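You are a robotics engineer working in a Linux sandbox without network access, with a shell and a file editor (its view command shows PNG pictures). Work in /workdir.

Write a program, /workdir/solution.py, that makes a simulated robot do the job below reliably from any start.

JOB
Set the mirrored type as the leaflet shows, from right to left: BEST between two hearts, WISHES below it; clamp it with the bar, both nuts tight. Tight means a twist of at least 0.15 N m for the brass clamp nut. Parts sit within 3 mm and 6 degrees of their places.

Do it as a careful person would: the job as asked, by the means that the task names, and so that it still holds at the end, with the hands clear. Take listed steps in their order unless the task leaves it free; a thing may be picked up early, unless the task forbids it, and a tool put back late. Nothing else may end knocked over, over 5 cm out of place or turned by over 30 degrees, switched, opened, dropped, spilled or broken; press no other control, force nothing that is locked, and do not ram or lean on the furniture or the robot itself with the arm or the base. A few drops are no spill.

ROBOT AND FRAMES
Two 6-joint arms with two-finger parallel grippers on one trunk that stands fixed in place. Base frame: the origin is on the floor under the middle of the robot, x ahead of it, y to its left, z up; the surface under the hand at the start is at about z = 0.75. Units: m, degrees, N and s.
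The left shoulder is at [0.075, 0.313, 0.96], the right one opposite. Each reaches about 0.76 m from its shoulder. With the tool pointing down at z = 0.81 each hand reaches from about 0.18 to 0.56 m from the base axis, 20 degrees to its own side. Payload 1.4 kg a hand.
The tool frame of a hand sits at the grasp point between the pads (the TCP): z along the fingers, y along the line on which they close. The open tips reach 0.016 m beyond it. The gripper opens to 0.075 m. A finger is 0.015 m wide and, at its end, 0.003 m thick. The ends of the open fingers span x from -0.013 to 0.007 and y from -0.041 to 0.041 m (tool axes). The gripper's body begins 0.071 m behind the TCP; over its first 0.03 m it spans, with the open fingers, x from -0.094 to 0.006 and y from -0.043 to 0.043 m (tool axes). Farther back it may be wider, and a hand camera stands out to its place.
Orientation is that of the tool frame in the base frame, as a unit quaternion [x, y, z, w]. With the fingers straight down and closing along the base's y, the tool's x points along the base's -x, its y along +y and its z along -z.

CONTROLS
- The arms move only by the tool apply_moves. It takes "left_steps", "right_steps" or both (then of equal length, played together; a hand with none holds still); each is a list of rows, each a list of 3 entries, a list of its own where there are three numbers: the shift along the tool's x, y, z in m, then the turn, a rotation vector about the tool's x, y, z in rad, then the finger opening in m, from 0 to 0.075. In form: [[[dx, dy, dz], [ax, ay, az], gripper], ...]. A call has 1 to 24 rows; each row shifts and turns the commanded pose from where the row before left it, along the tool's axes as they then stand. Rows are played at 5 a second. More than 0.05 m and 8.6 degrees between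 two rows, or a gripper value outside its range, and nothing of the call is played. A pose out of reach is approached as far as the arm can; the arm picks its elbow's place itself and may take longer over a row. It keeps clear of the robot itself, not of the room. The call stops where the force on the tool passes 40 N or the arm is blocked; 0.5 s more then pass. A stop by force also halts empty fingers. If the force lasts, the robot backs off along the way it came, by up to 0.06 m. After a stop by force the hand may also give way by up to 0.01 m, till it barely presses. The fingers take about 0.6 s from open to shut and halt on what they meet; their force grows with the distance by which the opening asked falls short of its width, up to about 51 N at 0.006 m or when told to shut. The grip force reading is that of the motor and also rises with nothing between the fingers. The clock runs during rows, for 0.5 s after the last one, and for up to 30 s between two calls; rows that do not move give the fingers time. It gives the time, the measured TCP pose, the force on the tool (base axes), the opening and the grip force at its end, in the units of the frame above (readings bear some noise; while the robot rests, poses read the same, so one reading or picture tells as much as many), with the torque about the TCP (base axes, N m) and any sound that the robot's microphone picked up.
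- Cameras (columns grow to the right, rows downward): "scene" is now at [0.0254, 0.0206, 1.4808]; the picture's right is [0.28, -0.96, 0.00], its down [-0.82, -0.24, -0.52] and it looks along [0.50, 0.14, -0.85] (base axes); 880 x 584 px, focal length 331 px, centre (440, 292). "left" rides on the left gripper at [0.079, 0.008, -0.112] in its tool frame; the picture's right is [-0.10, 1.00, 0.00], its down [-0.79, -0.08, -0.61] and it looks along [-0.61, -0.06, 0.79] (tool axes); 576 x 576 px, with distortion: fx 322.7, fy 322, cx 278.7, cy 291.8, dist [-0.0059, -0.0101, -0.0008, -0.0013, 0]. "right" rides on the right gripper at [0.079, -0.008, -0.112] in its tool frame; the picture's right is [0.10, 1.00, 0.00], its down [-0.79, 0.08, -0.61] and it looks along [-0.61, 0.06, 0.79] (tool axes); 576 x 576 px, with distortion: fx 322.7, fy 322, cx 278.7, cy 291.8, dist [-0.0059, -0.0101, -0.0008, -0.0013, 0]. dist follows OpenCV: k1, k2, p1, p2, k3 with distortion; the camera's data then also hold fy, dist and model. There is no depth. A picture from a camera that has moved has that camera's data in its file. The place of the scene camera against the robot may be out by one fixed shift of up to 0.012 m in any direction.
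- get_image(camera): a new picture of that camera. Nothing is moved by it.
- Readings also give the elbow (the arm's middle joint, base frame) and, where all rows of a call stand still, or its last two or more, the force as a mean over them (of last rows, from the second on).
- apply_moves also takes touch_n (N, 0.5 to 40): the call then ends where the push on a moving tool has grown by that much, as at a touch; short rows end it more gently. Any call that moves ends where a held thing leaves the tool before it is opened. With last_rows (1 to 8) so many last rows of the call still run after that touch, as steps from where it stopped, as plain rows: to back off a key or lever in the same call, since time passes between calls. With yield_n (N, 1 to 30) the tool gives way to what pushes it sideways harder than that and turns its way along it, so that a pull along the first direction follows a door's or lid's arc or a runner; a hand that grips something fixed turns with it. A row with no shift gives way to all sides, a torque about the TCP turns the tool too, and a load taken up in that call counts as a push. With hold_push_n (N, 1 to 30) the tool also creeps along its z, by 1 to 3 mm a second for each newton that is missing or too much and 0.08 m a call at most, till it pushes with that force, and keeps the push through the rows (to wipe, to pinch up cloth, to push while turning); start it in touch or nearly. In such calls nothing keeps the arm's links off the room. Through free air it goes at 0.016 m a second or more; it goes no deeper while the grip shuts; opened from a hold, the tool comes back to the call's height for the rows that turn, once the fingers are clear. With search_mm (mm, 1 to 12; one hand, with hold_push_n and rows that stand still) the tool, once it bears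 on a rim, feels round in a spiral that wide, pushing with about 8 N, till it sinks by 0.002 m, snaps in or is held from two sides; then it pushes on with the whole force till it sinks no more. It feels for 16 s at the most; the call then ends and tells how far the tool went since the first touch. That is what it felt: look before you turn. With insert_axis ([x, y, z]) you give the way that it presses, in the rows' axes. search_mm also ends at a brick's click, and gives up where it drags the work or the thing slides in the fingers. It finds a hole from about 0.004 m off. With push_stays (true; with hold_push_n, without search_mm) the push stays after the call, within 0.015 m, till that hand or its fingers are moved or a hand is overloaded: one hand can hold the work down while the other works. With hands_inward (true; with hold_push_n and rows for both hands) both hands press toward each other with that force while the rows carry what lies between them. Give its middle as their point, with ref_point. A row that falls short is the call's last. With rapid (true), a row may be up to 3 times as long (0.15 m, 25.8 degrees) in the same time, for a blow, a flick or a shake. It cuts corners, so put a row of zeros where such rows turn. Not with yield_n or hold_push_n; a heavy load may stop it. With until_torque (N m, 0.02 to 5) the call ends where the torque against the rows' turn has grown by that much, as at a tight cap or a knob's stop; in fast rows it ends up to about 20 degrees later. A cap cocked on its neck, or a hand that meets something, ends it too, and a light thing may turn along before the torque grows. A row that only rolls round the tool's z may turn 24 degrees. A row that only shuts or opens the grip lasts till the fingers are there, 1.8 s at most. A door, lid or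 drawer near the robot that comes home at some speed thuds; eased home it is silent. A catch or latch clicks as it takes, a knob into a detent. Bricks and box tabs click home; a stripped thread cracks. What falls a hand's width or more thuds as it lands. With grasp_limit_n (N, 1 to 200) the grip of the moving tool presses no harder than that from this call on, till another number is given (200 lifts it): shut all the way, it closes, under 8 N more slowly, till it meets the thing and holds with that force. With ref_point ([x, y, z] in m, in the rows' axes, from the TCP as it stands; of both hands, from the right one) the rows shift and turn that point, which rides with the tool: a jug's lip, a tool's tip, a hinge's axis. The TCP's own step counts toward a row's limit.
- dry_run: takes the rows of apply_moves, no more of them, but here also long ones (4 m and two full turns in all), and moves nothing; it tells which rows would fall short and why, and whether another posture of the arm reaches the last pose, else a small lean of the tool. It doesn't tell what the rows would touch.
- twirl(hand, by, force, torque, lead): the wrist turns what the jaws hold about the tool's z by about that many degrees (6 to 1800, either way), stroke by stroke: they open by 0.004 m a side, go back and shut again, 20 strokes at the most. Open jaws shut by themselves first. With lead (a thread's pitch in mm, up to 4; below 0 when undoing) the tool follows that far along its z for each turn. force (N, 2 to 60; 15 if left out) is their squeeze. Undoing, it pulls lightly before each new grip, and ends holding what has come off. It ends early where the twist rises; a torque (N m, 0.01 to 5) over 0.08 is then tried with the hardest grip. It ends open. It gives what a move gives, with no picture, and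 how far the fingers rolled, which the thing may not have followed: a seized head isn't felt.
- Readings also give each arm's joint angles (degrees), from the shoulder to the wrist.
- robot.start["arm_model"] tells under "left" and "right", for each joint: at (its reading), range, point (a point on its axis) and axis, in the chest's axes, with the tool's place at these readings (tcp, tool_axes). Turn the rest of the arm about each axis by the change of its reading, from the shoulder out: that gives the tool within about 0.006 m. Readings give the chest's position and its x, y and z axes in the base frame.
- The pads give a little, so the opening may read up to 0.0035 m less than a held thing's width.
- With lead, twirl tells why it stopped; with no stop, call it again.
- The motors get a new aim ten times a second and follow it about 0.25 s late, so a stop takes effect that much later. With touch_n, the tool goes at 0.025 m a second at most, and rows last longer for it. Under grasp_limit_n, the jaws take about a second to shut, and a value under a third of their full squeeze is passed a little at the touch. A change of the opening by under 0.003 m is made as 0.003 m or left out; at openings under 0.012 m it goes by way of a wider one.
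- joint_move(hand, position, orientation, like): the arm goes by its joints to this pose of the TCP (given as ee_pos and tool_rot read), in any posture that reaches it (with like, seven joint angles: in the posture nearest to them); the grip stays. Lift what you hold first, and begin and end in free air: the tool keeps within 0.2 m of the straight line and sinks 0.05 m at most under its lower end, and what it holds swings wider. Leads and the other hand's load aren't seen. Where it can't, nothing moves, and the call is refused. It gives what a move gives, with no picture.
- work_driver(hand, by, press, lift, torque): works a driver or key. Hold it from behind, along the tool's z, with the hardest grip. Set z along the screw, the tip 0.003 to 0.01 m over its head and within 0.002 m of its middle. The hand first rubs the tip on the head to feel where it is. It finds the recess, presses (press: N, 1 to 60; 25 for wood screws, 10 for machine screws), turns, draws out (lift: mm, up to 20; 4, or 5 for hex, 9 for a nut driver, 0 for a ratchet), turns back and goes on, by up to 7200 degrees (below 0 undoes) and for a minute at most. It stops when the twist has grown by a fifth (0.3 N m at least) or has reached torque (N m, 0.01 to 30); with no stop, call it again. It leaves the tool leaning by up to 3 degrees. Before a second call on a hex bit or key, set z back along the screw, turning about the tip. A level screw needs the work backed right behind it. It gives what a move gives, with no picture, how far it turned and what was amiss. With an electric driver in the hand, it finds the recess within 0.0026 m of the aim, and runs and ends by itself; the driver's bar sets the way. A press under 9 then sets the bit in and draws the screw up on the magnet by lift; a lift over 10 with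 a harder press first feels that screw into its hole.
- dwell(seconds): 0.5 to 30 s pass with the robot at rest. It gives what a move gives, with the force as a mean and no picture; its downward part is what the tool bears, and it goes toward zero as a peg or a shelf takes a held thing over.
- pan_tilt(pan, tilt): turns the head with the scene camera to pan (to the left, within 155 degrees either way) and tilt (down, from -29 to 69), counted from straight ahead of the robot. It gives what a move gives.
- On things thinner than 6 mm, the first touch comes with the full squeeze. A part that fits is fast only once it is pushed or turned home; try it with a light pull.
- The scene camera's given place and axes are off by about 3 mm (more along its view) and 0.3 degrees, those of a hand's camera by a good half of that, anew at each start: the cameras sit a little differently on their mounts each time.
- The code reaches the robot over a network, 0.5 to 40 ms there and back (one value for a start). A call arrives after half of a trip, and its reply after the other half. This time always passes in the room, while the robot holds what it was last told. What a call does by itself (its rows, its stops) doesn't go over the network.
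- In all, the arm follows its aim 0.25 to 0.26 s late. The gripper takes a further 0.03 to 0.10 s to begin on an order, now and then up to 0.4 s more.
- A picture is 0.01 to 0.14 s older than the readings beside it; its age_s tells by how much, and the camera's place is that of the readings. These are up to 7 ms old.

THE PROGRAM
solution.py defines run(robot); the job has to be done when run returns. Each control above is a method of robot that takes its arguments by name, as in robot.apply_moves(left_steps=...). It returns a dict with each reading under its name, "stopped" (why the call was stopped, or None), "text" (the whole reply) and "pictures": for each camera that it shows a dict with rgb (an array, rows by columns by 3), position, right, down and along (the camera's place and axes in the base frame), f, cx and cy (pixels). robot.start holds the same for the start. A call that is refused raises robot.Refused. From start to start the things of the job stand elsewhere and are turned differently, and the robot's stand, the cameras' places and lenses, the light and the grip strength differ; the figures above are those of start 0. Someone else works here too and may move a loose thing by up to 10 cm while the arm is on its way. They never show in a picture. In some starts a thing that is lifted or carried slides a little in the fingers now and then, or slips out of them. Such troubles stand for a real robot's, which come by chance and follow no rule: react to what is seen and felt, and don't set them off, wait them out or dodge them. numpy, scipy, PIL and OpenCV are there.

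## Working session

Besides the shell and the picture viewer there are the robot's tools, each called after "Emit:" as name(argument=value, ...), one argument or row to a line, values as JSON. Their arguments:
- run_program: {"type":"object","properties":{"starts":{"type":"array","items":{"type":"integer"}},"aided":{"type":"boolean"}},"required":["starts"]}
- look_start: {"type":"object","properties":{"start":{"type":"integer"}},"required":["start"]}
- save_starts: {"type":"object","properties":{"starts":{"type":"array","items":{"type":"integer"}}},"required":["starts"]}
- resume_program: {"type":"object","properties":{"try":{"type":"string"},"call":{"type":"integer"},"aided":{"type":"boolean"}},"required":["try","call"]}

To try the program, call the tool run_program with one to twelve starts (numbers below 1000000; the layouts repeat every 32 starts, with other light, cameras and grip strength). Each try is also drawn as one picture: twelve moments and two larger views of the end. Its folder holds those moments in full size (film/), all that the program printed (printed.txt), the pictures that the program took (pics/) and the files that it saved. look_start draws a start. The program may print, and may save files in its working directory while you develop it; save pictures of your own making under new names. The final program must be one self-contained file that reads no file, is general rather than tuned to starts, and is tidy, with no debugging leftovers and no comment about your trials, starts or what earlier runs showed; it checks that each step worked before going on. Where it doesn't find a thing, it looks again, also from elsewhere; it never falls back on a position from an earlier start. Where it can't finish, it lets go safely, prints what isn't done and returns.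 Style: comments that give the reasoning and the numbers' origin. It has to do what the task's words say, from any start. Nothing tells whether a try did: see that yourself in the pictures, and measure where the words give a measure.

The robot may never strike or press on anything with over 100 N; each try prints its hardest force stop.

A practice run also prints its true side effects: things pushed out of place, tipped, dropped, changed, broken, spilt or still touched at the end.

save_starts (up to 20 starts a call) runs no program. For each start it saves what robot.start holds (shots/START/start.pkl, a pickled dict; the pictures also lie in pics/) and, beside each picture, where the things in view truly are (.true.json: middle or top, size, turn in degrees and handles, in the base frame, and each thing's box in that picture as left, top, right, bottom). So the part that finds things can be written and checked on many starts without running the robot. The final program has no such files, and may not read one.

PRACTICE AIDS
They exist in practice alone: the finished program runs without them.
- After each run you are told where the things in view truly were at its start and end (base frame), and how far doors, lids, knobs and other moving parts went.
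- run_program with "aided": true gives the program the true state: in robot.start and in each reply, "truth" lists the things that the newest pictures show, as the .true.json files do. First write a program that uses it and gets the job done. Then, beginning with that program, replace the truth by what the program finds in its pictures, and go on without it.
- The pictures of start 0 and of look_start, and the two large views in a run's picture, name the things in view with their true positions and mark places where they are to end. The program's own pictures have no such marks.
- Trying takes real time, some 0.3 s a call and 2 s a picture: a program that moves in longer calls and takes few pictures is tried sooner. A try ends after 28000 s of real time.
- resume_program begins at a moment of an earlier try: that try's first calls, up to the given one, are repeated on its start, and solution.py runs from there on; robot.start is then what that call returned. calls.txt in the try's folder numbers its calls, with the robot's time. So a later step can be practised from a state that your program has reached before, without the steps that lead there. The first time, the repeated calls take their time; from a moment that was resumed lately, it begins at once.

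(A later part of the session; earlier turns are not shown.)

```bash
cd /workdir && cat src/o_nuts.py src/y_job.py
```

```text
# ---------------------------------------------------------------- the nuts
# A hand that points straight down hardly reaches the studs, so it may lean, and it turns the nut in
# strokes round the stud's axis rather than round its own. Heights are those of a nut's middle.

NUT_START = STUD_HEIGHT + 5      # mm; it lies on the stud's tip
NUT_CAUGHT = 20.8                # the tip has centred it, and it lies on the thread's first turn
NUT_SEAT = BAR_SEAT + 8 + 5      # it lies on the bar
PITCH = 1.0                      # mm a turn
NUT_WIDTH = 24 * MM
TIGHT = 0.28                     # N m as read; 0.15 are asked for, and friction adds 0.05 to 0.1
JAW_STEP = 15                    # degrees between a nut's jaws
FLIP = pose(about(EX, 180))


def on_stud(side, height, yaw=0.0, aside=(0, 0)):
    """A nut's pose in the chase's frame; aside is in mm and turns with it."""
    return pose(about(EZ, yaw), [0, side * STUD_Y, height * MM]) @ pose(pos=np.array([*aside, 0]) * MM)


def strokes(costs):
    """From costs by hand and heading, those of clockwise strokes by length (1 to 10 steps), hand and first heading."""
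    worst = np.maximum.accumulate([np.roll(costs, step, 1) for step in range(11)])[1:]
    return worst + (3.0 / np.arange(1, 11)).reshape(-1, *[1] * costs.ndim)


def arc(start, end):
    """The turns of a stroke's rows, the first being that of its beginning."""
    return np.linspace(start, end, int(abs(end - start) / 7.6) + 2)


def starting_costs(hands, world, nut, side):
    """Of each grip for putting the nut on the stud and giving it a first stroke, either face up."""
    options = []
    for flip in (np.eye(4), FLIP):
        T = world.chase @ on_stud(side, NUT_CAUGHT) @ flip
        costs = grip_costs(hands, world, nut, T) + 1.5 * obliqueness(hands[0], T @ GRIPS[Nut].tools) ** 2
        options.append(strokes(costs).min((0, 2), keepdims=True)[0] + 0 * GRIPS[Nut].widths[:, None, None])
    return np.min(options, 0)


def start_nut(hand, world, side):
    """Puts the nut over the stud and gives it a first stroke."""
    nut = hand.part
    if hand.grip[2, 2] > 0:
        hand.grip = FLIP @ hand.grip
    hand.grip = pose(about(EZ, -heading(hand.grip[:3, 0]))) @ hand.grip      # the nut's x now points to the camera
    tools = np.array([world.chase @ on_stud(side, NUT_CAUGHT, yaw) @ hand.grip for yaw in range(0, 360, JAW_STEP)])
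    costs = strokes((strain(hand, tools) + crowding(world, tools, hand.width + SLACK, nut))[None])[:, 0]
    if not np.isfinite(costs.min()):
        raise Failure("there is no room to put the nut on")
    steps, first = np.unravel_index(costs.argmin(), costs.shape)
    first, length = first * JAW_STEP, (steps + 1) * JAW_STEP
    dbg('   first stroke', first, length, costs.min())

    def tool(height, turn, aside=(0, 0)):
        return world.seen @ on_stud(side, height, first - turn, aside) @ hand.grip

    def pressing(push, *where):
        return hand.bearing(tool(*where), apply(world.seen, [0, side * STUD_Y, STUD_HEIGHT * MM]), -push * EZ)

    def place():
        return (inv(world.seen @ on_stud(side, 0, first)) @ hand.pose @ inv(hand.grip))[:3, 3] / MM

    def note_(tag):
        rel = inv(world.seen) @ hand.pose @ inv(hand.grip)
        dbg('   ' + tag, (rel[:3, 3] - [0, side * STUD_Y, 0]) * 1000, rel[:3, 2], '%.1f' % heading(rel[:3, 0]), hand.opening, hand.reply[hand.name + '_ft_torque'], truth(hand, 'nut'), hand.reply.get('sound'))

    hand.travel(tool(NUT_START + 25, 0), world)
    missed, slant = [], obliqueness(hand, tool(NUT_START, 0))
    allowance = np.array([-3.0 * slant, 0])      # a held nut shows some 3 mm farther off than it is
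    for _ in range(10):
        aside = allowance + next_aim(missed, (1.2 + 1.5 * slant, 1.2))
        for height in (16, 9):
            hand.steer(tool(NUT_START + height, 0, aside))
        view = hand.look()
        dbg('   held', check_held(hand, view, world))
        see_chase(view, world, hand)
        hand.steer(tool(NUT_START + 3, 0, aside))
        note_('hover')
        hand.play([pressing(push, NUT_START + height, 0, aside) for height, push in ((1, 0), (-1, 0), (-2, 1), (-3, 2), (-3, 2.5))])
        note_('land')
        feel_range(hand, place()[2] - NUT_START)
        early = place()[2] < (NUT_START + NUT_CAUGHT) / 2
        missed.append(place()[:2] - allowance)
        dbg('   aim', aside, missed[-1])
        try:
            hand.play([pressing(2.5, NUT_START - 3, turn, aside) for turn in arc(0, length)[1:]])
            note_('forth')
            # A nut that has taken the thread doesn't follow a light pull. The joints' friction eats 5 mm of it.
            before = hand.pose
            hand.go(hand.biased(shifted(before, 13 * MM * EZ)), shift=0.005)
        except Failure:
            let_go(hand, hand.width)      # it may be on its thread by now, and must not be pulled at
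            raise
        note_('pull')
        if hand.pose[2, 3] < before[2, 3] + 3.5 * MM:
            break
        hand.play(hand.line(hand.aim, hand.biased(tool(NUT_START + 20, length)), 0.01)
                  + [hand.joints(hand.biased(tool(NUT_START + 25, turn)))[0] for turn in arc(length, 0)[1:]])
    else:
        raise Failure("the nut didn't go onto its stud")
    nut.side, nut.height, nut.home = side, NUT_CAUGHT - PITCH * length / (360 if early else 720), True
    nut.pose = world.chase @ on_stud(side, nut.height)
    world.parts.append(nut)
    let_go(hand, hand.width)


def see_nut(views, world, side):
    """The nut that these views show on the stud, if any. It is home if it sits square on the thread."""
    for view in views:
        trace(view)
    nuts = [Nut(world.seen @ on_stud(side, height)) for height in (NUT_SEAT, NUT_SEAT + 3, NUT_CAUGHT, NUT_START)]
    for nut in nuts:
        nut.screens = world.type_boxes
        nut.merit = refine(nut, views, loose(2, 3)) * (warmth(nut, views) > Nut.warmth)
    nut = max(nuts, key=lambda nut: nut.merit)
    # The height shows up to 1.5 mm too great, which would have the nut run into its seat unawares.
    nut.side, nut.height = side, (inv(world.seen) @ nut.pose)[2, 3] / MM - 1.5
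    nut.home = nut.height < NUT_CAUGHT + 1.5 and nut.pose[2, 2] > np.cos(np.radians(10))
    dbg('   see nut', ['%.2f' % n.merit for n in nuts], '%.1f' % nut.height, nut.pose[2, :3], nut.home)
    return nut if nut.merit > 0.5 else None


def choose_strokes(hands, world, nut):
    """The hand, its grip at a stroke's beginning, and the stroke's length in degrees."""
    costs = strokes(grip_costs(hands, world, nut, world.chase @ on_stud(nut.side, NUT_CAUGHT)))
    if not np.isfinite(costs.min()):
        raise Failure("there is no room to turn the nut")
    steps, h, j, k, v = np.unravel_index(costs.argmin(), costs.shape)
    return hands[h], GRIPS[Nut].tools[j, k, v], (steps + 1) * JAW_STEP


def turn_nut(hand, world, nut, grip, length, down_to):
    """Turns the nut till it is tight or, by the count of its turns, down to that height."""
    gap = NUT_WIDTH + SLACK + 2 * MM
    # Fingers that reach below the bar's top shut on the bar. Their lowest corner keeps 2.8 mm over it,
    # and a little more while the nut is high.
    lowest = BAR_SEAT + 8 + 2.8 - apply(grip, finger_points(0, 1, [TIP / MM]))[:, 2].min() / MM

    def tool(turn, lift=0.0):
        return world.seen @ on_stud(nut.side, max(lowest + nut.rise, nut.height - 2.5) + lift, -turn) @ grip

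    def take_hold():
        for _ in range(5):
            above = hand.steer(tool(0))
            if above < -1.2 * MM:
                hand.steer(tool(0, 2), gap, by_way_of=[tool(0, 9)])
            elif above < 1.8 * MM:
                break
        hand.play([0.0])
        note_('shut %d %.1f' % (_, above * 1000))

    def check_hold():
        """The pads give by 1.1 to 2 mm on the nut, and by less than 0.5 mm with a finger on the bar."""
        given = NUT_WIDTH - hand.opening
        if not 0.5 * MM < given < 4 * MM:
            nut.rise += 1.0 if given < 4 * MM else 0.0
            let_go(hand, NUT_WIDTH)
            raise Lost(nut) if given > NUT_WIDTH / 2 else Failure("the fingers didn't close on the nut")

    def note_(tag):
        rel = inv(world.seen) @ hand.pose @ inv(grip)
        dbg('   ' + tag, '%.1f' % -heading(rel[:3, 0]), rel[:3, 3] * 1000 - [0, nut.side * 108, 0], 'dq6 %.2f' % np.degrees(hand.q - inverse(hand.name, hand.command)[0])[5], 'M', hand.reply[hand.name + '_ft_torque'][2], hand.reply[hand.name + '_gripper_force'], hand.opening, [t for t in truth(hand, 'clamp') if abs(t[0][1] - 108 * nut.side) < 9 or abs(t[0][1]) < 9] if tag[0] != 's' else '', hand.reply.get('sound'))

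    hand.travel(tool(0, 36), world, gap)
    hand.steer(tool(0, 22))
    see_chase(hand.look(), world, hand)
    for lift in (12, 2):
        hand.steer(tool(0, lift))
    for stroke in itertools.count():
        end, turn, loaded = min(length, (nut.height - down_to) / PITCH * 360), 0.0, 0
        # The seat is soft: the twist builds up over half a turn. There it is read every few degrees, and the
        # grip is taken anew before the fingers, which slip at 0.3 to 0.5 N m, have rolled off the rim.
        free = nut.height - PITCH * end / 360 > NUT_SEAT + 0.3
        take_hold()
        check_hold()
        while turn < end and loaded < 4 and nut.twist < TIGHT:
            turns = arc(turn, end if free else min(end, turn + (12 if max(nut.twists[-3:], default=0) > 0.17 else 30)))
            hand.play([hand.joints(hand.biased(tool(ahead)))[0] for ahead in turns[1:]])
            check_hold()
            turn = turns[-1]
            nut.twists += (hand.reply[hand.name + "_ft_torque"][2],)
            loaded += nut.twists[-1] > 0.17
            note_('stroke %d %.2f' % (stroke, nut.height - PITCH * turn / 360))
        nut.height -= PITCH * turn / 360
        if nut.twist >= TIGHT or nut.height < down_to + 0.05 or stroke > 30:
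            break
        # The joints' friction eats 5 mm of the way up, and as much of the way down.
        hand.steer(tool(0, 2), gap, by_way_of=[tool(back, 9) for back in arc(turn, 0)])
        if stroke % 5 == 4:
            see_chase(hand.look(), world, hand)
    hand.play([gap] + hand.line(hand.aim, lifted(hand.aim, HOVER), 0.015))
    note_('end')
# ---------------------------------------------------------------- the job

class Missing(Failure):
    """A part hasn't turned up in any search."""


def anywhere(part):
    """The costs of going home for a part that only has to get out of the way."""
    return np.zeros((len(HANDS),) + GRIPS[type(part)].costs.shape)


class Job:
    def __init__(self, robot):
        self.robot, self.world = robot, None
        self.hands = [Hand(robot, name) for name in HANDS]
        self.busy = None
        self.unsure = False                   # whether something has gone wrong since the studs were seen
        self.searches = 0                     # of the whole desk
        self.tried = collections.Counter()    # how often a hand has taken a block to a pocket

    def use(self, hand):
        """Only one arm is over the desk's middle at a time."""
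        for other in self.hands:
            if other is not hand:
                other.park(self.world)
        if hand is not None and hand is not self.busy:
            hand.reply = max((one.reply for one in self.hands), key=lambda reply: reply["clock"])
            hand.resync()
        self.busy = hand

    def prepare(self):
        for hand in self.hands:
            hand.play(hand.swing(hand.q, hand.joints(hand.parking)[0]))
            hand.parked = True
        self.world = World(find_chase(self.robot))
        for hand in self.hands:
            self.use(hand)
            calibrate(hand, self.world)

    def look_at(self, spots, most):
        """Views of these spots, each taken with the arm on its side."""
        views, middle = [], self.world.chase[1, 3] / 2
        self.world.unseen = placed(self.world.chase, [box((-250, -420, -50), (190, 420, 22))])
        try:
            for hand in sorted(self.hands, key=lambda h: h.parked):
                own = spots[(spots[:, 1] - middle) * hand.side >= 0]
                if len(own) > 0.2 * len(spots):
                    self.use(hand)
                    hand.tag = 'survey'
                    views += look_over(hand, self.world, own, most=most)
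        finally:
            self.world.unseen = []
        return views

    def search(self, spots, most=12):
        views = self.look_at(spots, most)
        for part in self.world.parts:
            if isinstance(part, Block) and not part.home:
                reread(part, views, self.world)
        found = discover(views, self.world, spots)
        dbg('   found', [(p.name, '%.2f' % p.merit, ((inv(self.world.chase) @ p.pose)[:2, 3] * 1000).round().astype(int).tolist()) for p in found])
        return found

    def search_desk(self):
        """The first search leaves out the chase, and each one the leaflet."""
        spots = desk_grid(self.world.chase, (-0.23, 0.16), (-0.39, 0.39))
        x, y, _ = apply(inv(self.world.chase), spots).T
        self.searches += 1
        self.search(spots[((x < 0.11) | (y < 0.17)) & ((np.abs(x) > 0.06) | (np.abs(y) > 0.13) | (self.searches > 1))])

    def search_near(self, point):
        """Someone may have moved a thing by 10 cm, and a dropped one rolls about as far."""
        x, y, _ = apply(inv(self.world.chase), point)
        self.search(desk_grid(self.world.chase, (max(x - 0.12, -0.24), min(x + 0.12, 0.17)), (y - 0.12, y + 0.12)), most=5)

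    def loose(self, kind, glyph=None):
        """The parts that may be the wanted one: unread blocks are stood up till the letter shows.
        Where there is none, or only a doubtful one, the desk is searched again."""
        while True:
            parts = [part for part in self.world.parts if isinstance(part, kind) and not part.home]
            sure = [part for part in parts if part.merit > 0.45]
            for some in (sure, parts)[:1 + (self.searches > 3)]:
                wanted = [part for part in some if part.glyph == glyph] or [part for part in some if part.glyph is None]
                if wanted:
                    return wanted
            if self.searches > 5:
                raise Missing(f"no {glyph or kind.__name__.lower()} was found")
            self.search_desk()

    def search_bar(self):
        """The head's camera shows roughly where it is, and a hand's camera how it lies."""
        for pan, tilt in HEAD_AIMS:
            self.use(None)
            self.robot.pan_tilt(pan=pan, tilt=tilt)
            overview = View(self.robot.get_image(camera="scene")["pictures"]["scene"])
            ends = spot_bar(overview, self.world)
            # Each end may lie on the desk, on the board, on the rests or on the type.
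            options = [[overview.on_plane(end, CHASE_Z + z * MM) for z in (0, -17, -8, 28)] for end in ends]
            bar = fit_bar(self.look_at(np.linspace(options[0][0], options[1][0], 9), 4), self.world,
                          [bar_between(a, b) for a, b in itertools.product(*options)])
            dbg('   bar %.2f' % bar.merit, (inv(self.world.chase) @ bar.pose)[:3, 3] * 1000, bar.pose[:3, 1], bar.pose[:3, 2])
            if bar.merit > 0.5:
                self.world.parts.append(bar)
                return bar
        raise Failure("the bar was not found")

    def recover(self, failure):
        """Frees the busy hand and finds out where the part in question is now."""
        hand, lost, where, self.unsure = self.busy, None, None, True
        over_chase = hand is not None and self.world.floor(hand.pose[:3, 3]) > BOARD_Z
        if isinstance(failure, Lost):
            lost, where = failure.part, failure.part.pose[:3, 3]
            self.world.parts.remove(lost)
            self.world.doubts.append(lost.pose)
        if hand is not None:
            if hand.part is not None and not hand.holding:
                lost, where, hand.part = hand.part, hand.pose[:3, 3], None
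            if hand.part is None and hand.gap == 0:
                hand.play([max(hand.opening, 0.02) + SLACK])
            if hand.pose[2, 3] < CHASE_Z + 0.06:
                hand.go(lifted(hand.aim, HOVER), shift=0.015)
            if hand.part is not None:
                put_down(set_aside(hand, self.world), self.world)
        if over_chase:      # blocks may have been pushed out of their pockets, or something may lie there
            self.proofread()
            self.search(apply(self.world.chase, POCKETS), 4)
        if lost is not None and not isinstance(lost, Bar):
            self.search_near(where)

    def attempt(self, step, moves, failures=8):
        """Repeats a step till it reports that it is done, or has had so many moves or failures."""
        for _ in range(moves):
            try:
                if step():
                    return
            except Changed as changed:
                dbg('   changed:', changed)
            except Failure as failure:
                failures -= 1
                if failures < 0 or isinstance(failure, Missing):
                    raise
                for _ in range(3):
                    dbg('   FAIL:', failure)
                    try:
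                        self.recover(failure)
                        break
                    except Failure as again:
                        failure = again
        raise Failure("it took too many moves")

    def bring(self, parts, homing, direct=True):
        """Makes the best next move with one of these parts. Returns the hand if it now holds the part
        ready to go home, or None after a stopover."""
        moves = [(plan(self.hands, self.world, part, homing(part), direct), part) for part in parts]
        move, part = min(moves, key=lambda m: m[0].cost + 10 * max(0.0, 0.65 - m[1].merit))
        if not np.isfinite(move.cost):
            raise Lost(part, "is out of reach")
        C = self.world.chase
        dbg('##', part.name, move.hand.name, 'cost %.2f' % move.cost, 'at', ((inv(C) @ part.pose)[:3, 3] * 1000).round(), 'up', part.pose[2, :3], 'z', (part.pose @ move.approach)[2, :3], 'w %.1f' % (move.width * 1000), 'home' if move.stopover is None else ('stop', ((inv(C) @ move.stopover)[:2, 3] * 1000).round(), move.release[2, :3]), 't=%d' % max(h.reply['clock'] for h in self.hands))
        self.use(move.hand)
        move.hand.tag = 'take'
        take(move, self.world, part)
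        dbg('   took %.2f' % part.merit, (inv(move.hand.grip) @ move.grip)[:3, 3] * 1000, '%.1f' % angle(move.hand.grip, move.grip), move.hand.opening)
        if move.stopover is None:
            return move.hand
        move.hand.tag = 'put'
        put_down(move, self.world)
        dbg('   put', part.name, '%.2f' % part.merit, (part.pose - move.stopover)[:3, 3] * 1000, '%.1f' % angle(part.pose, move.stopover))
        return None

    # ---- the steps; each call makes one move and tells whether the step is done

    def fetch(self):
        """Parts behind the board can't be reached past the set type, so they come to the front first."""
        later = copy.copy(self.world)
        later.behind = later.behind + [one for k in range(12) for one in placed(later.chase @ seat(k), Block.shape)]
        for part in self.world.parts:
            wanted = not isinstance(part, Bar) and part.glyph in TEXT + [None] and part.merit > 0.6
            if wanted and apply(inv(later.chase), part.pose[:3, 3])[0] > CHASE_HALF[0]:
                now, then = (grip_costs(self.hands, world, part, part.pose).min() for world in (self.world, later))
                if np.isfinite(now) and then > now + 0.3:
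                    self.bring([part], anywhere, direct=False)
                    return False
        return True

    def clear(self):
        """Takes off the chase what has fallen onto it or has left its pocket."""
        for part in self.world.parts:
            place = apply(inv(self.world.chase), part.pose[:3, 3])
            if not part.home and not isinstance(part, Bar) and (np.abs(place[:2]) < CHASE_HALF).all():
                self.bring([part], anywhere, direct=False)
                return False
        return True

    def fill(self):
        """Sets the first block that is missing; in the end all are looked over once more."""
        if not self.clear():
            return False
        empty = [k for k in range(12) if k not in self.world.type]
        if not empty:
            return self.proofread()
        k = empty[0]
        tried = np.array([1.5 * self.tried[hand, k] for hand in self.hands]).reshape(-1, 1, 1, 1)
        hand = self.bring(self.loose(Block, TEXT[k]), lambda part: setting_costs(self.hands, self.world, part, k) + tried)
        if hand is not None:
            hand.tag = 'set%d' % k
            self.tried[hand, k] += 1
            set_block(hand, self.world, k)
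            hand.tag = 'proof'
            hand.travel(shifted(hand.aim, 0.015 * EZ - 0.11 * EX), self.world)
            misses = type_misses(aligned([hand.look()], self.world, hand), self.world)
            dbg('   SET', k, truth_of(hand, self.world.chase, k))
            if k not in misses or max(misses.values()) > LETTER_PLAY:
                self.proofread()
            checkpoint(self, 'fill%d' % k)
        return False

    def proofread(self):
        """Looks at the type from several sides, and tells whether all of it sits in its pockets.
        A block that doesn't is loose again."""
        world = self.world
        views = aligned(self.look_at(apply(world.chase, POCKETS)[list(world.type)], 4), world, self.busy) if world.type else []
        doubtful = [world.type[k] for k, miss in type_misses(views, world).items() if miss > LETTER_PLAY]
        for block in doubtful:
            block.home = False
        for block in doubtful:
            block.merit = find_displaced(views, world, block)
            home = world.seen @ seat(block.pocket)
            dbg('   displaced', block.name, block.pocket, '%.2f' % block.merit, (inv(home) @ block.pose)[:3, 3] * 1000, np.degrees(rotvec((inv(home) @ block.pose)[:3, :3])))
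        gone = [block for block in doubtful if block.merit <= 0.5]
        world.parts = [part for part in world.parts if part not in gone]
        if gone:
            self.search_near(np.mean([block.pose[:3, 3] for block in gone], 0))
        return all(block.home for block in doubtful)

    def clamp(self):
        bar = next((part for part in self.world.parts if isinstance(part, Bar)), None) or self.search_bar()
        if bar.home:
            return self.check_bar(bar)
        costs = []
        for _ in range(2):
            bar.pose = bar.pose @ OTHER_END
            costs.append((grip_costs(self.hands, self.world, bar, bar.pose) + laying_costs(self.hands, self.world, bar)).min())
        bar.pose = bar.pose @ OTHER_END if costs[0] < costs[1] else bar.pose
        hand = self.bring([bar], lambda part: laying_costs(self.hands, self.world, part))
        if hand is not None:
            hand.tag = 'bar'
            lay_bar(hand, self.world)
        return False

    def check_bar(self, bar):
        """An end that has stayed on its stud's tip lies 19 mm too high."""
        self.world.parts.remove(bar)
        views = self.look_at(apply(self.world.chase, [[0, y * STUD_Y, 0] for y in (-1, -0.8, 0.8, 1)]), 2)
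        starts = [self.world.chase @ over_studs(side, BAR_SEAT, tilt) for side, tilt in ((1, 0), (1, 5), (-1, 5))]
        seen = fit_bar(views, self.world, starts)
        ends = apply(inv(self.world.chase) @ seen.pose, [NEAR_HOLE, apply(OTHER_END, NEAR_HOLE)]) / MM
        dbg('   bar check %.2f' % seen.merit, ends.ravel(), truth(self.busy, 'bar'))
        if seen.merit > 0.4 and ends[:, 2].max() < BAR_SEAT + 8 and np.abs(np.abs(ends[:, :2]) - [0, STUD_Y / MM]).max() < 5:
            self.world.parts.append(bar)
            return True
        if seen.merit > 0.5:
            self.world.parts.append(seen)
        return False

    def nut_on(self, side):
        """The nut on this stud, if any. A nut that has left the fingers may well sit on its thread."""
        stud = self.world.chase @ on_stud(side, NUT_CAUGHT)
        near = [part for part in self.world.parts if isinstance(part, Nut) and distance(part.pose, stud) < 0.03]
        known = next((nut for nut in near if nut.home), None)
        if known is not None or not self.unsure:
            return known
        views = aligned(self.look_at(apply(stud, ring(15, 1, 6)[:, :3]), 3), self.world, self.busy)
        if not views:
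            raise Failure("the stud couldn't be seen")
        nut = see_nut(views, self.world, side)
        if nut is not None:
            self.world.parts = [part for part in self.world.parts if part not in near] + [nut]
        return nut

    def screw(self, side, tight):
        """One nut alone would lever the bar up on the other side, so the first is only run down at first."""
        nut = self.nut_on(side)
        if nut is not None and not nut.home:
            self.bring([nut], anywhere, direct=False)
            return False
        self.unsure = False
        if nut is None:
            hand = self.bring(self.loose(Nut), lambda part: starting_costs(self.hands, self.world, part, side))
            if hand is not None:
                hand.tag = 'nut'
                start_nut(hand, self.world, side)
            return False
        if nut.twist < TIGHT:
            hand, grip, length = choose_strokes(self.hands, self.world, nut)
            dbg('## turn', side, hand.name, length, grip[:3, 2], grip[:3, 3] * 1000, 't=%d' % max(h.reply['clock'] for h in self.hands))
            self.use(hand)
            hand.tag = 'turn'
            nut.height = max(nut.height, NUT_SEAT - 1)
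            turn_nut(hand, self.world, nut, grip, length, NUT_SEAT + (-3 if tight else 0.4))
        if nut.twist < 0.8 * TIGHT and (tight or nut.height > NUT_SEAT + 0.5):
            raise Lost(nut, "doesn't get tight")
        nut.twists = ()      # the other nut may yet take its load off
        return True

    # ---- the job's parts

    def survey(self):
        self.search_bar()
        self.search_desk()
        self.attempt(self.fetch, 14)

    def set_type(self):
        self.attempt(self.fill, 90, 25)

    def lay_bar(self):
        self.attempt(self.clamp, 20)

    def tighten(self):
        for side, tight in ((-1, False), (1, True), (-1, True)):
            self.attempt(lambda: self.screw(side, tight), 20)

    def finish(self):
        """Puts down what is still held and takes both hands out of the way."""
        if self.world is not None:
            if self.busy is not None and (self.busy.part is not None or self.busy.gap == 0):
                self.recover(None)
            self.use(None)
```

```bash
cd /workdir && cat src/a_geometry.py src/b_shapes.py src/f_world.py
```

```text
import collections
import copy
import itertools

import cv2
import numpy as np
from scipy.spatial.transform import Rotation

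MM = 0.001
EX, EY, EZ = np.eye(3)
HANDS = ("left", "right")


class Failure(Exception):
    """A step didn't work."""


# ---------------------------------------------------------------- poses (4 x 4 matrices)

def pose(rot=None, pos=None):
    out = np.eye(4)
    if rot is not None:
        out[:3, :3] = rot
    if pos is not None:
        out[:3, 3] = pos
    return out


def inv(T):
    return pose(T[:3, :3].T, -T[:3, :3].T @ T[:3, 3])


def rotation(vector):
    return cv2.Rodrigues(np.asarray(vector, float))[0]


def rotvec(R):
    return Rotation.from_matrix(R).as_rotvec()


def about(axis, degrees):
    return rotation(np.asarray(axis, float) * np.radians(degrees))


def apply(T, points):
    return np.asarray(points) @ T[:3, :3].T + T[:3, 3]


def shifted(T, by):
    return pose(T[:3, :3], T[:3, 3] + by)


def unit(v):
    return v / (np.linalg.norm(v, axis=-1, keepdims=True) + 1e-12)


def distance(a, b):
    """Between two poses' origins."""
    return float(np.linalg.norm(a[:3, 3] - b[:3, 3]))


def angle(a, b):
    """Between two poses' orientations, in degrees."""
    return float(np.degrees(np.arccos(np.clip((np.trace(a[:3, :3].T @ b[:3, :3]) - 1) / 2, -1, 1))))


def heading(v):
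    return float(np.degrees(np.arctan2(v[1], v[0])))


def wrap(degrees):
    return (degrees + 180.0) % 360.0 - 180.0


def tool_down(yaw, pitch=0.0, roll=0.0):
    """Fingers down and the camera on the robot's side, then turned by yaw about the vertical.
    pitch turns about the closing line (above 0 the camera comes down), roll tips that line."""
    return about(EZ, yaw) @ about(EX, roll) @ about(EY, -pitch) @ np.diag([-1.0, 1.0, -1.0])


# ---------------------------------------------------------------- the arm
# Link lengths and ranges are those of robot.start["arm_model"]. The joints are counted so that
# both arms share one formula: 1 and 6 about +z, 2 to 4 about +y, 5 about +x.

ARM_BASE = {"left": np.array([0.06, 0.3, 0.96]), "right": np.array([0.06, -0.3, 0.96])}
SHOULDER_OUT, UPPER_ARM, FOREARM, WRIST_LINK = 0.02, 0.264, np.array([0.245, 0.06]), 0.074
WRIST_IN_TOOL = np.array([-0.044, 0.0, -0.1663])
JOINT_LOW = np.radians([-145, -88, 2, -88, -88, -118])
JOINT_HIGH = np.radians([145, 118, 156, 88, 88, 118])      # the elbow less, as the hand would meet the arm
JOINT_AXES = np.array([EZ, EY, EY, EY, EX, EZ])
JOINT_ZERO = np.radians([0, 0, 90, 90, 0, 0])
LINKS = np.array([[0, 0, 0], [SHOULDER_OUT, 0, 0], [0, 0, UPPER_ARM], [FOREARM[0], 0, FOREARM[1]],
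                  [0, 0, -WRIST_LINK], [0, 0, 0]])
FLANGE = pose(np.diag([-1.0, 1.0, -1.0]), [WRIST_IN_TOOL[0], 0.0, WRIST_IN_TOOL[2]])


def joint_frames(hand, q):
    T = pose(pos=ARM_BASE[hand])
    frames = []
    for link, axis, turn in zip(LINKS, JOINT_AXES, q - JOINT_ZERO):
        T = T @ pose(rotation(axis * turn), link)
        frames.append(T)
    return frames


def forward(hand, q):
    return joint_frames(hand, q)[-1] @ FLANGE


def inverse(hand, T):
    """Joint angles (elbow up) for tool poses of shape (..., 4, 4), and the room that is left in
    degrees to the nearest joint's end or to the stretched arm; below 0 is out of reach."""
    R = T[..., :3, :3]
    wrist = T[..., :3, 3] + R @ WRIST_IN_TOOL - ARM_BASE[hand]
    q1 = np.arctan2(wrist[..., 1], wrist[..., 0])
    out = np.stack([np.cos(q1), np.sin(q1), 0 * q1], -1)
    side = np.stack([-np.sin(q1), np.cos(q1), 0 * q1], -1)
    z = R[..., 2]
    q5 = np.arcsin(np.clip((z * side).sum(-1), -1, 1))
    slope = np.arctan2(-(z * out).sum(-1), -z[..., 2])
    axis5 = out * np.cos(slope)[..., None] - EZ * np.sin(slope)[..., None]
    q6 = np.arctan2(-(R[..., 1] * axis5).sum(-1), -(R[..., 0] * axis5).sum(-1))
    r = np.hypot(wrist[..., 0], wrist[..., 1]) + WRIST_LINK * np.sin(slope) - SHOULDER_OUT
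    h = wrist[..., 2] + WRIST_LINK * np.cos(slope)
    fore, span = np.hypot(*FOREARM), np.hypot(r, h)
    cosine = (span ** 2 - UPPER_ARM ** 2 - fore ** 2) / (2 * UPPER_ARM * fore)
    bend = np.arccos(np.clip(cosine, -1, 0.993))      # it stays 1 mm short of being stretched
    q2 = np.arctan2(r, h) - np.arctan2(fore * np.sin(bend), UPPER_ARM + fore * np.cos(bend))
    q3 = bend + np.arctan2(FOREARM[1], FOREARM[0])
    q = np.stack([q1, q2, q3, slope + np.pi - q2 - q3, q5, q6], -1)
    room = np.degrees(np.minimum(q - JOINT_LOW, JOINT_HIGH - q).min(-1))
    # A nearly stretched arm is ill-conditioned: 1 mm of spare span counts as 1 degree of room.
    return q, np.minimum(room, (UPPER_ARM + fore - span) / MM)


def read_pose(reply, hand):
    return pose(Rotation.from_quat(reply[hand + "_tool_rot"]).as_matrix(), reply[hand + "_ee_pos"])


def between(a, b, share):
    """The pose that lies this share of the way from a to b."""
    turn = rotvec(a[:3, :3].T @ b[:3, :3])
    return pose(a[:3, :3] @ rotation(turn * share), a[:3, 3] + share * (b[:3, 3] - a[:3, 3]))
# ---------------------------------------------------------------- solid shapes
# A box is a pose and three half sizes.

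def box(low, high, unit_length=MM):
    low, high = np.array(low) * unit_length, np.array(high) * unit_length
    return pose(pos=(low + high) / 2), np.abs(high - low) / 2


def placed(T, boxes):
    return [(T @ frame, half) for frame, half in boxes]


SIGNS = np.array(list(itertools.product((-1, 1), repeat=3)))


def corners(boxes):
    return np.concatenate([apply(frame, SIGNS * half) for frame, half in boxes])


def gaps(points, boxes, limit=0.03):
    """Each point's distance from the nearest box, below 0 inside one, and no more than limit."""
    flat = points.reshape(-1, 3)
    out = np.full(len(flat), limit)
    x, y, z = np.ascontiguousarray(flat.T)
    for frame, half in boxes:
        middle, span = frame[:3, 3], np.abs(frame[:3, :3]) @ half + limit
        near = np.flatnonzero((np.abs(y - middle[1]) < span[1]) & (z < middle[2] + span[2]))
        near = near[np.abs(x[near] - middle[0]) < span[0]]
        if len(near):
            beyond = np.abs((flat[near] - middle) @ frame[:3, :3]) - half
            gap = np.linalg.norm(np.maximum(beyond, 0), axis=1) + np.minimum(beyond.max(1), 0)
            out[near] = np.minimum(out[near], gap)
    return out.reshape(points.shape[:-1])


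def in_sight(points, eye, boxes):
    """Which points an eye, or eyes of shape (n, 1, 3), see past the boxes. Points on a box's
    surface count as outside it."""
    seen = True
    for frame, half in boxes:
        start, way = apply(inv(frame), points), (eye - points) @ frame[:3, :3] + 1e-9
        a, b = (0.1 * MM - half - start) / way, (half - 0.1 * MM - start) / way
        low, high = np.minimum(a, b), np.maximum(a, b)
        enter = np.maximum(np.maximum(low[..., 0], low[..., 1]), low[..., 2])
        leave = np.minimum(np.minimum(high[..., 0], high[..., 1]), high[..., 2])
        seen = seen & ((enter > leave) | (leave < 0) | (enter > 1))
    return seen


# A finger as the other hand's camera shows it, in mm and tool axes: at each z, how far it reaches
# back along x and how thick it is. Its front edge is straight, at x = 7.
FINGER = np.array([[-62, -90, 25], [-50, -90, 24], [-36, -70, 18], [-22, -45, 12], [-12, -34, 7], [0, -21, 5], [17, -4, 2.5]])
FINGER_FRONT = 7


def finger_points(gap, side, levels):
    points = []
    for z in levels:
        back, thick = (np.interp(z, FINGER[:, 0], FINGER[:, k]) for k in (1, 2))
        for x in np.linspace(back, FINGER_FRONT, int((FINGER_FRONT - back) / (7 if z > -20 else 14)) + 2):
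            points += [[x * MM, side * (gap / 2 + y * MM), z * MM] for y in (0, thick)]
    return np.array(points)


def gripper_points(gap):
    """Points on the outside of the hand, and for each the distance that it should keep."""
    fingers = np.concatenate([finger_points(gap, side, (17, 11, 4, -4, -12, -22, -36, -50)) for side in (-1, 1)])
    body = [(x, y, z) for x in np.linspace(-94, 7, 5) for y in (-45, -15, 15, 45) for z in (-55, -85)]
    wrist = [(-44 + 36 * np.cos(a), 36 * np.sin(a), z) for a in np.arange(8) * np.pi / 4 for z in (-130, -195)]
    camera = [(x, y, z) for x, z in ((92, -105), (74, -108), (104, -128), (45, -112)) for y in (-20, 0, 20)]
    points = np.concatenate([fingers, np.array(body + wrist + camera) * MM])
    # The tips are steered by sight; farther up, an error of 2 degrees in the hand's lean adds to that.
    return points, np.minimum(1.5 * MM + 0.035 * np.linalg.norm(points - [0, 0, 0.017], axis=1), 6 * MM)
# ---------------------------------------------------------------- what stands on the desk

class World:
    """The parts, and the fixed things as they were measured from the chase's top, in mm."""

    def __init__(self, chase):
        self.chase, self.parts = chase, []
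        self.seen = chase      # as a hand's camera last showed it; the loose board may creep a little
        self.unseen = []       # where parts may lie that aren't known yet
        self.doubts = []       # where a part was thought to be that a close look didn't bear out
        desk, board, studs = ((z - CHASE_Z) / MM for z in (DESK_Z, BOARD_Z, STUD_TOP_Z))
        self.ground = placed(chase, [box((-600, -900, -200), (600, 900, desk)), box((-65, -330, -200), (125, 330, board))])
        self.studs = placed(chase, [box((-3, y - 3, 0), (3, y + 3, studs)) for y in (-STUD_Y / MM, STUD_Y / MM)])
        self.frame = placed(chase, [box((-53, -133, -50), (53, 133, 0))])      # the chase in its brackets
        # Behind the board: the leaflet, which leans back by 28 degrees, a box, an organiser and pens.
        leaflet = placed(pose(about(EY, 28), [0.135, 0, desk * MM]), [box((0, 172, -50), (100, 600, 305))])
        self.behind = placed(chase, leaflet + [box((225, -70, -50), (500, 172, 70)), box((178, -240, -50), (500, -140, 85)),
                                               box((205, -700, -50), (500, -70, 150))])
        self.rests = placed(chase, [box((78, y - 5, board), (114, y + 5, -4)) for y in (-60, 60)])
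        # What shows edges in a picture without being a loose part: solid things, and the outlines of
        # the board and of the desk's front, and the board's label.
        self.scenery = (self.studs + self.rests + placed(chase, [box((-54, -134, board), (54, 134, 0)),
                                                                 box((-61, 248, board), (-46, 325, board))]))
        outlines = [rectangle(0.095, 0.33, z * MM, 0.03) for z in (board, desk)] + [rectangle(0.3, 0.9, desk * MM, 0.045)]
        self.lines = [apply(chase, np.linspace(a, b, 30)) for outline in outlines for a, b in zip(outline, np.roll(outline, 1, 0))]

    @property
    def type(self):
        """The blocks that are set, by pocket."""
        return {part.pocket: part for part in self.parts if isinstance(part, Block) and part.home}

    @property
    def type_boxes(self):
        return [one for k in self.type for one in placed(self.seen @ seat(k), Block.shape)]

    def floor(self, points):
        """The height of what lies under each point."""
        local = apply(inv(self.chase), points)[..., :2]

        def within(middle, half):
            return (np.abs(local - middle[:2]) < half).all(-1)

        on_type = np.any([within(POCKETS[k], 0.012) for k in self.type] + [within(EZ, 0)], 0)
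        return np.select([on_type, within(EZ, CHASE_HALF), within(0.03 * EX, (0.095, 0.33))], [TYPE_TOP_Z, CHASE_Z, BOARD_Z], DESK_Z)

    def boxes(self, but=()):
        return (self.ground + self.studs + self.rests + self.frame + self.behind + self.unseen
                + [one for part in self.parts if part not in but for one in part.boxes])

    def clearance(self, tools, gap, but=(), carried=None, limit=0.03):
        """For each of the tool poses (n, 4, 4), the least distance that the hand has to spare.
        carried are further points in tool axes."""
        points, keep = gripper_points(gap)
        if carried is not None:
            points, keep = np.concatenate([points, carried]), np.append(keep, np.full(len(carried), 2 * MM))
        spread = points @ tools[:, :3, :3].transpose(0, 2, 1) + tools[:, None, :3, 3]
        return (gaps(spread, self.boxes(but), limit) - keep).min(1)
```

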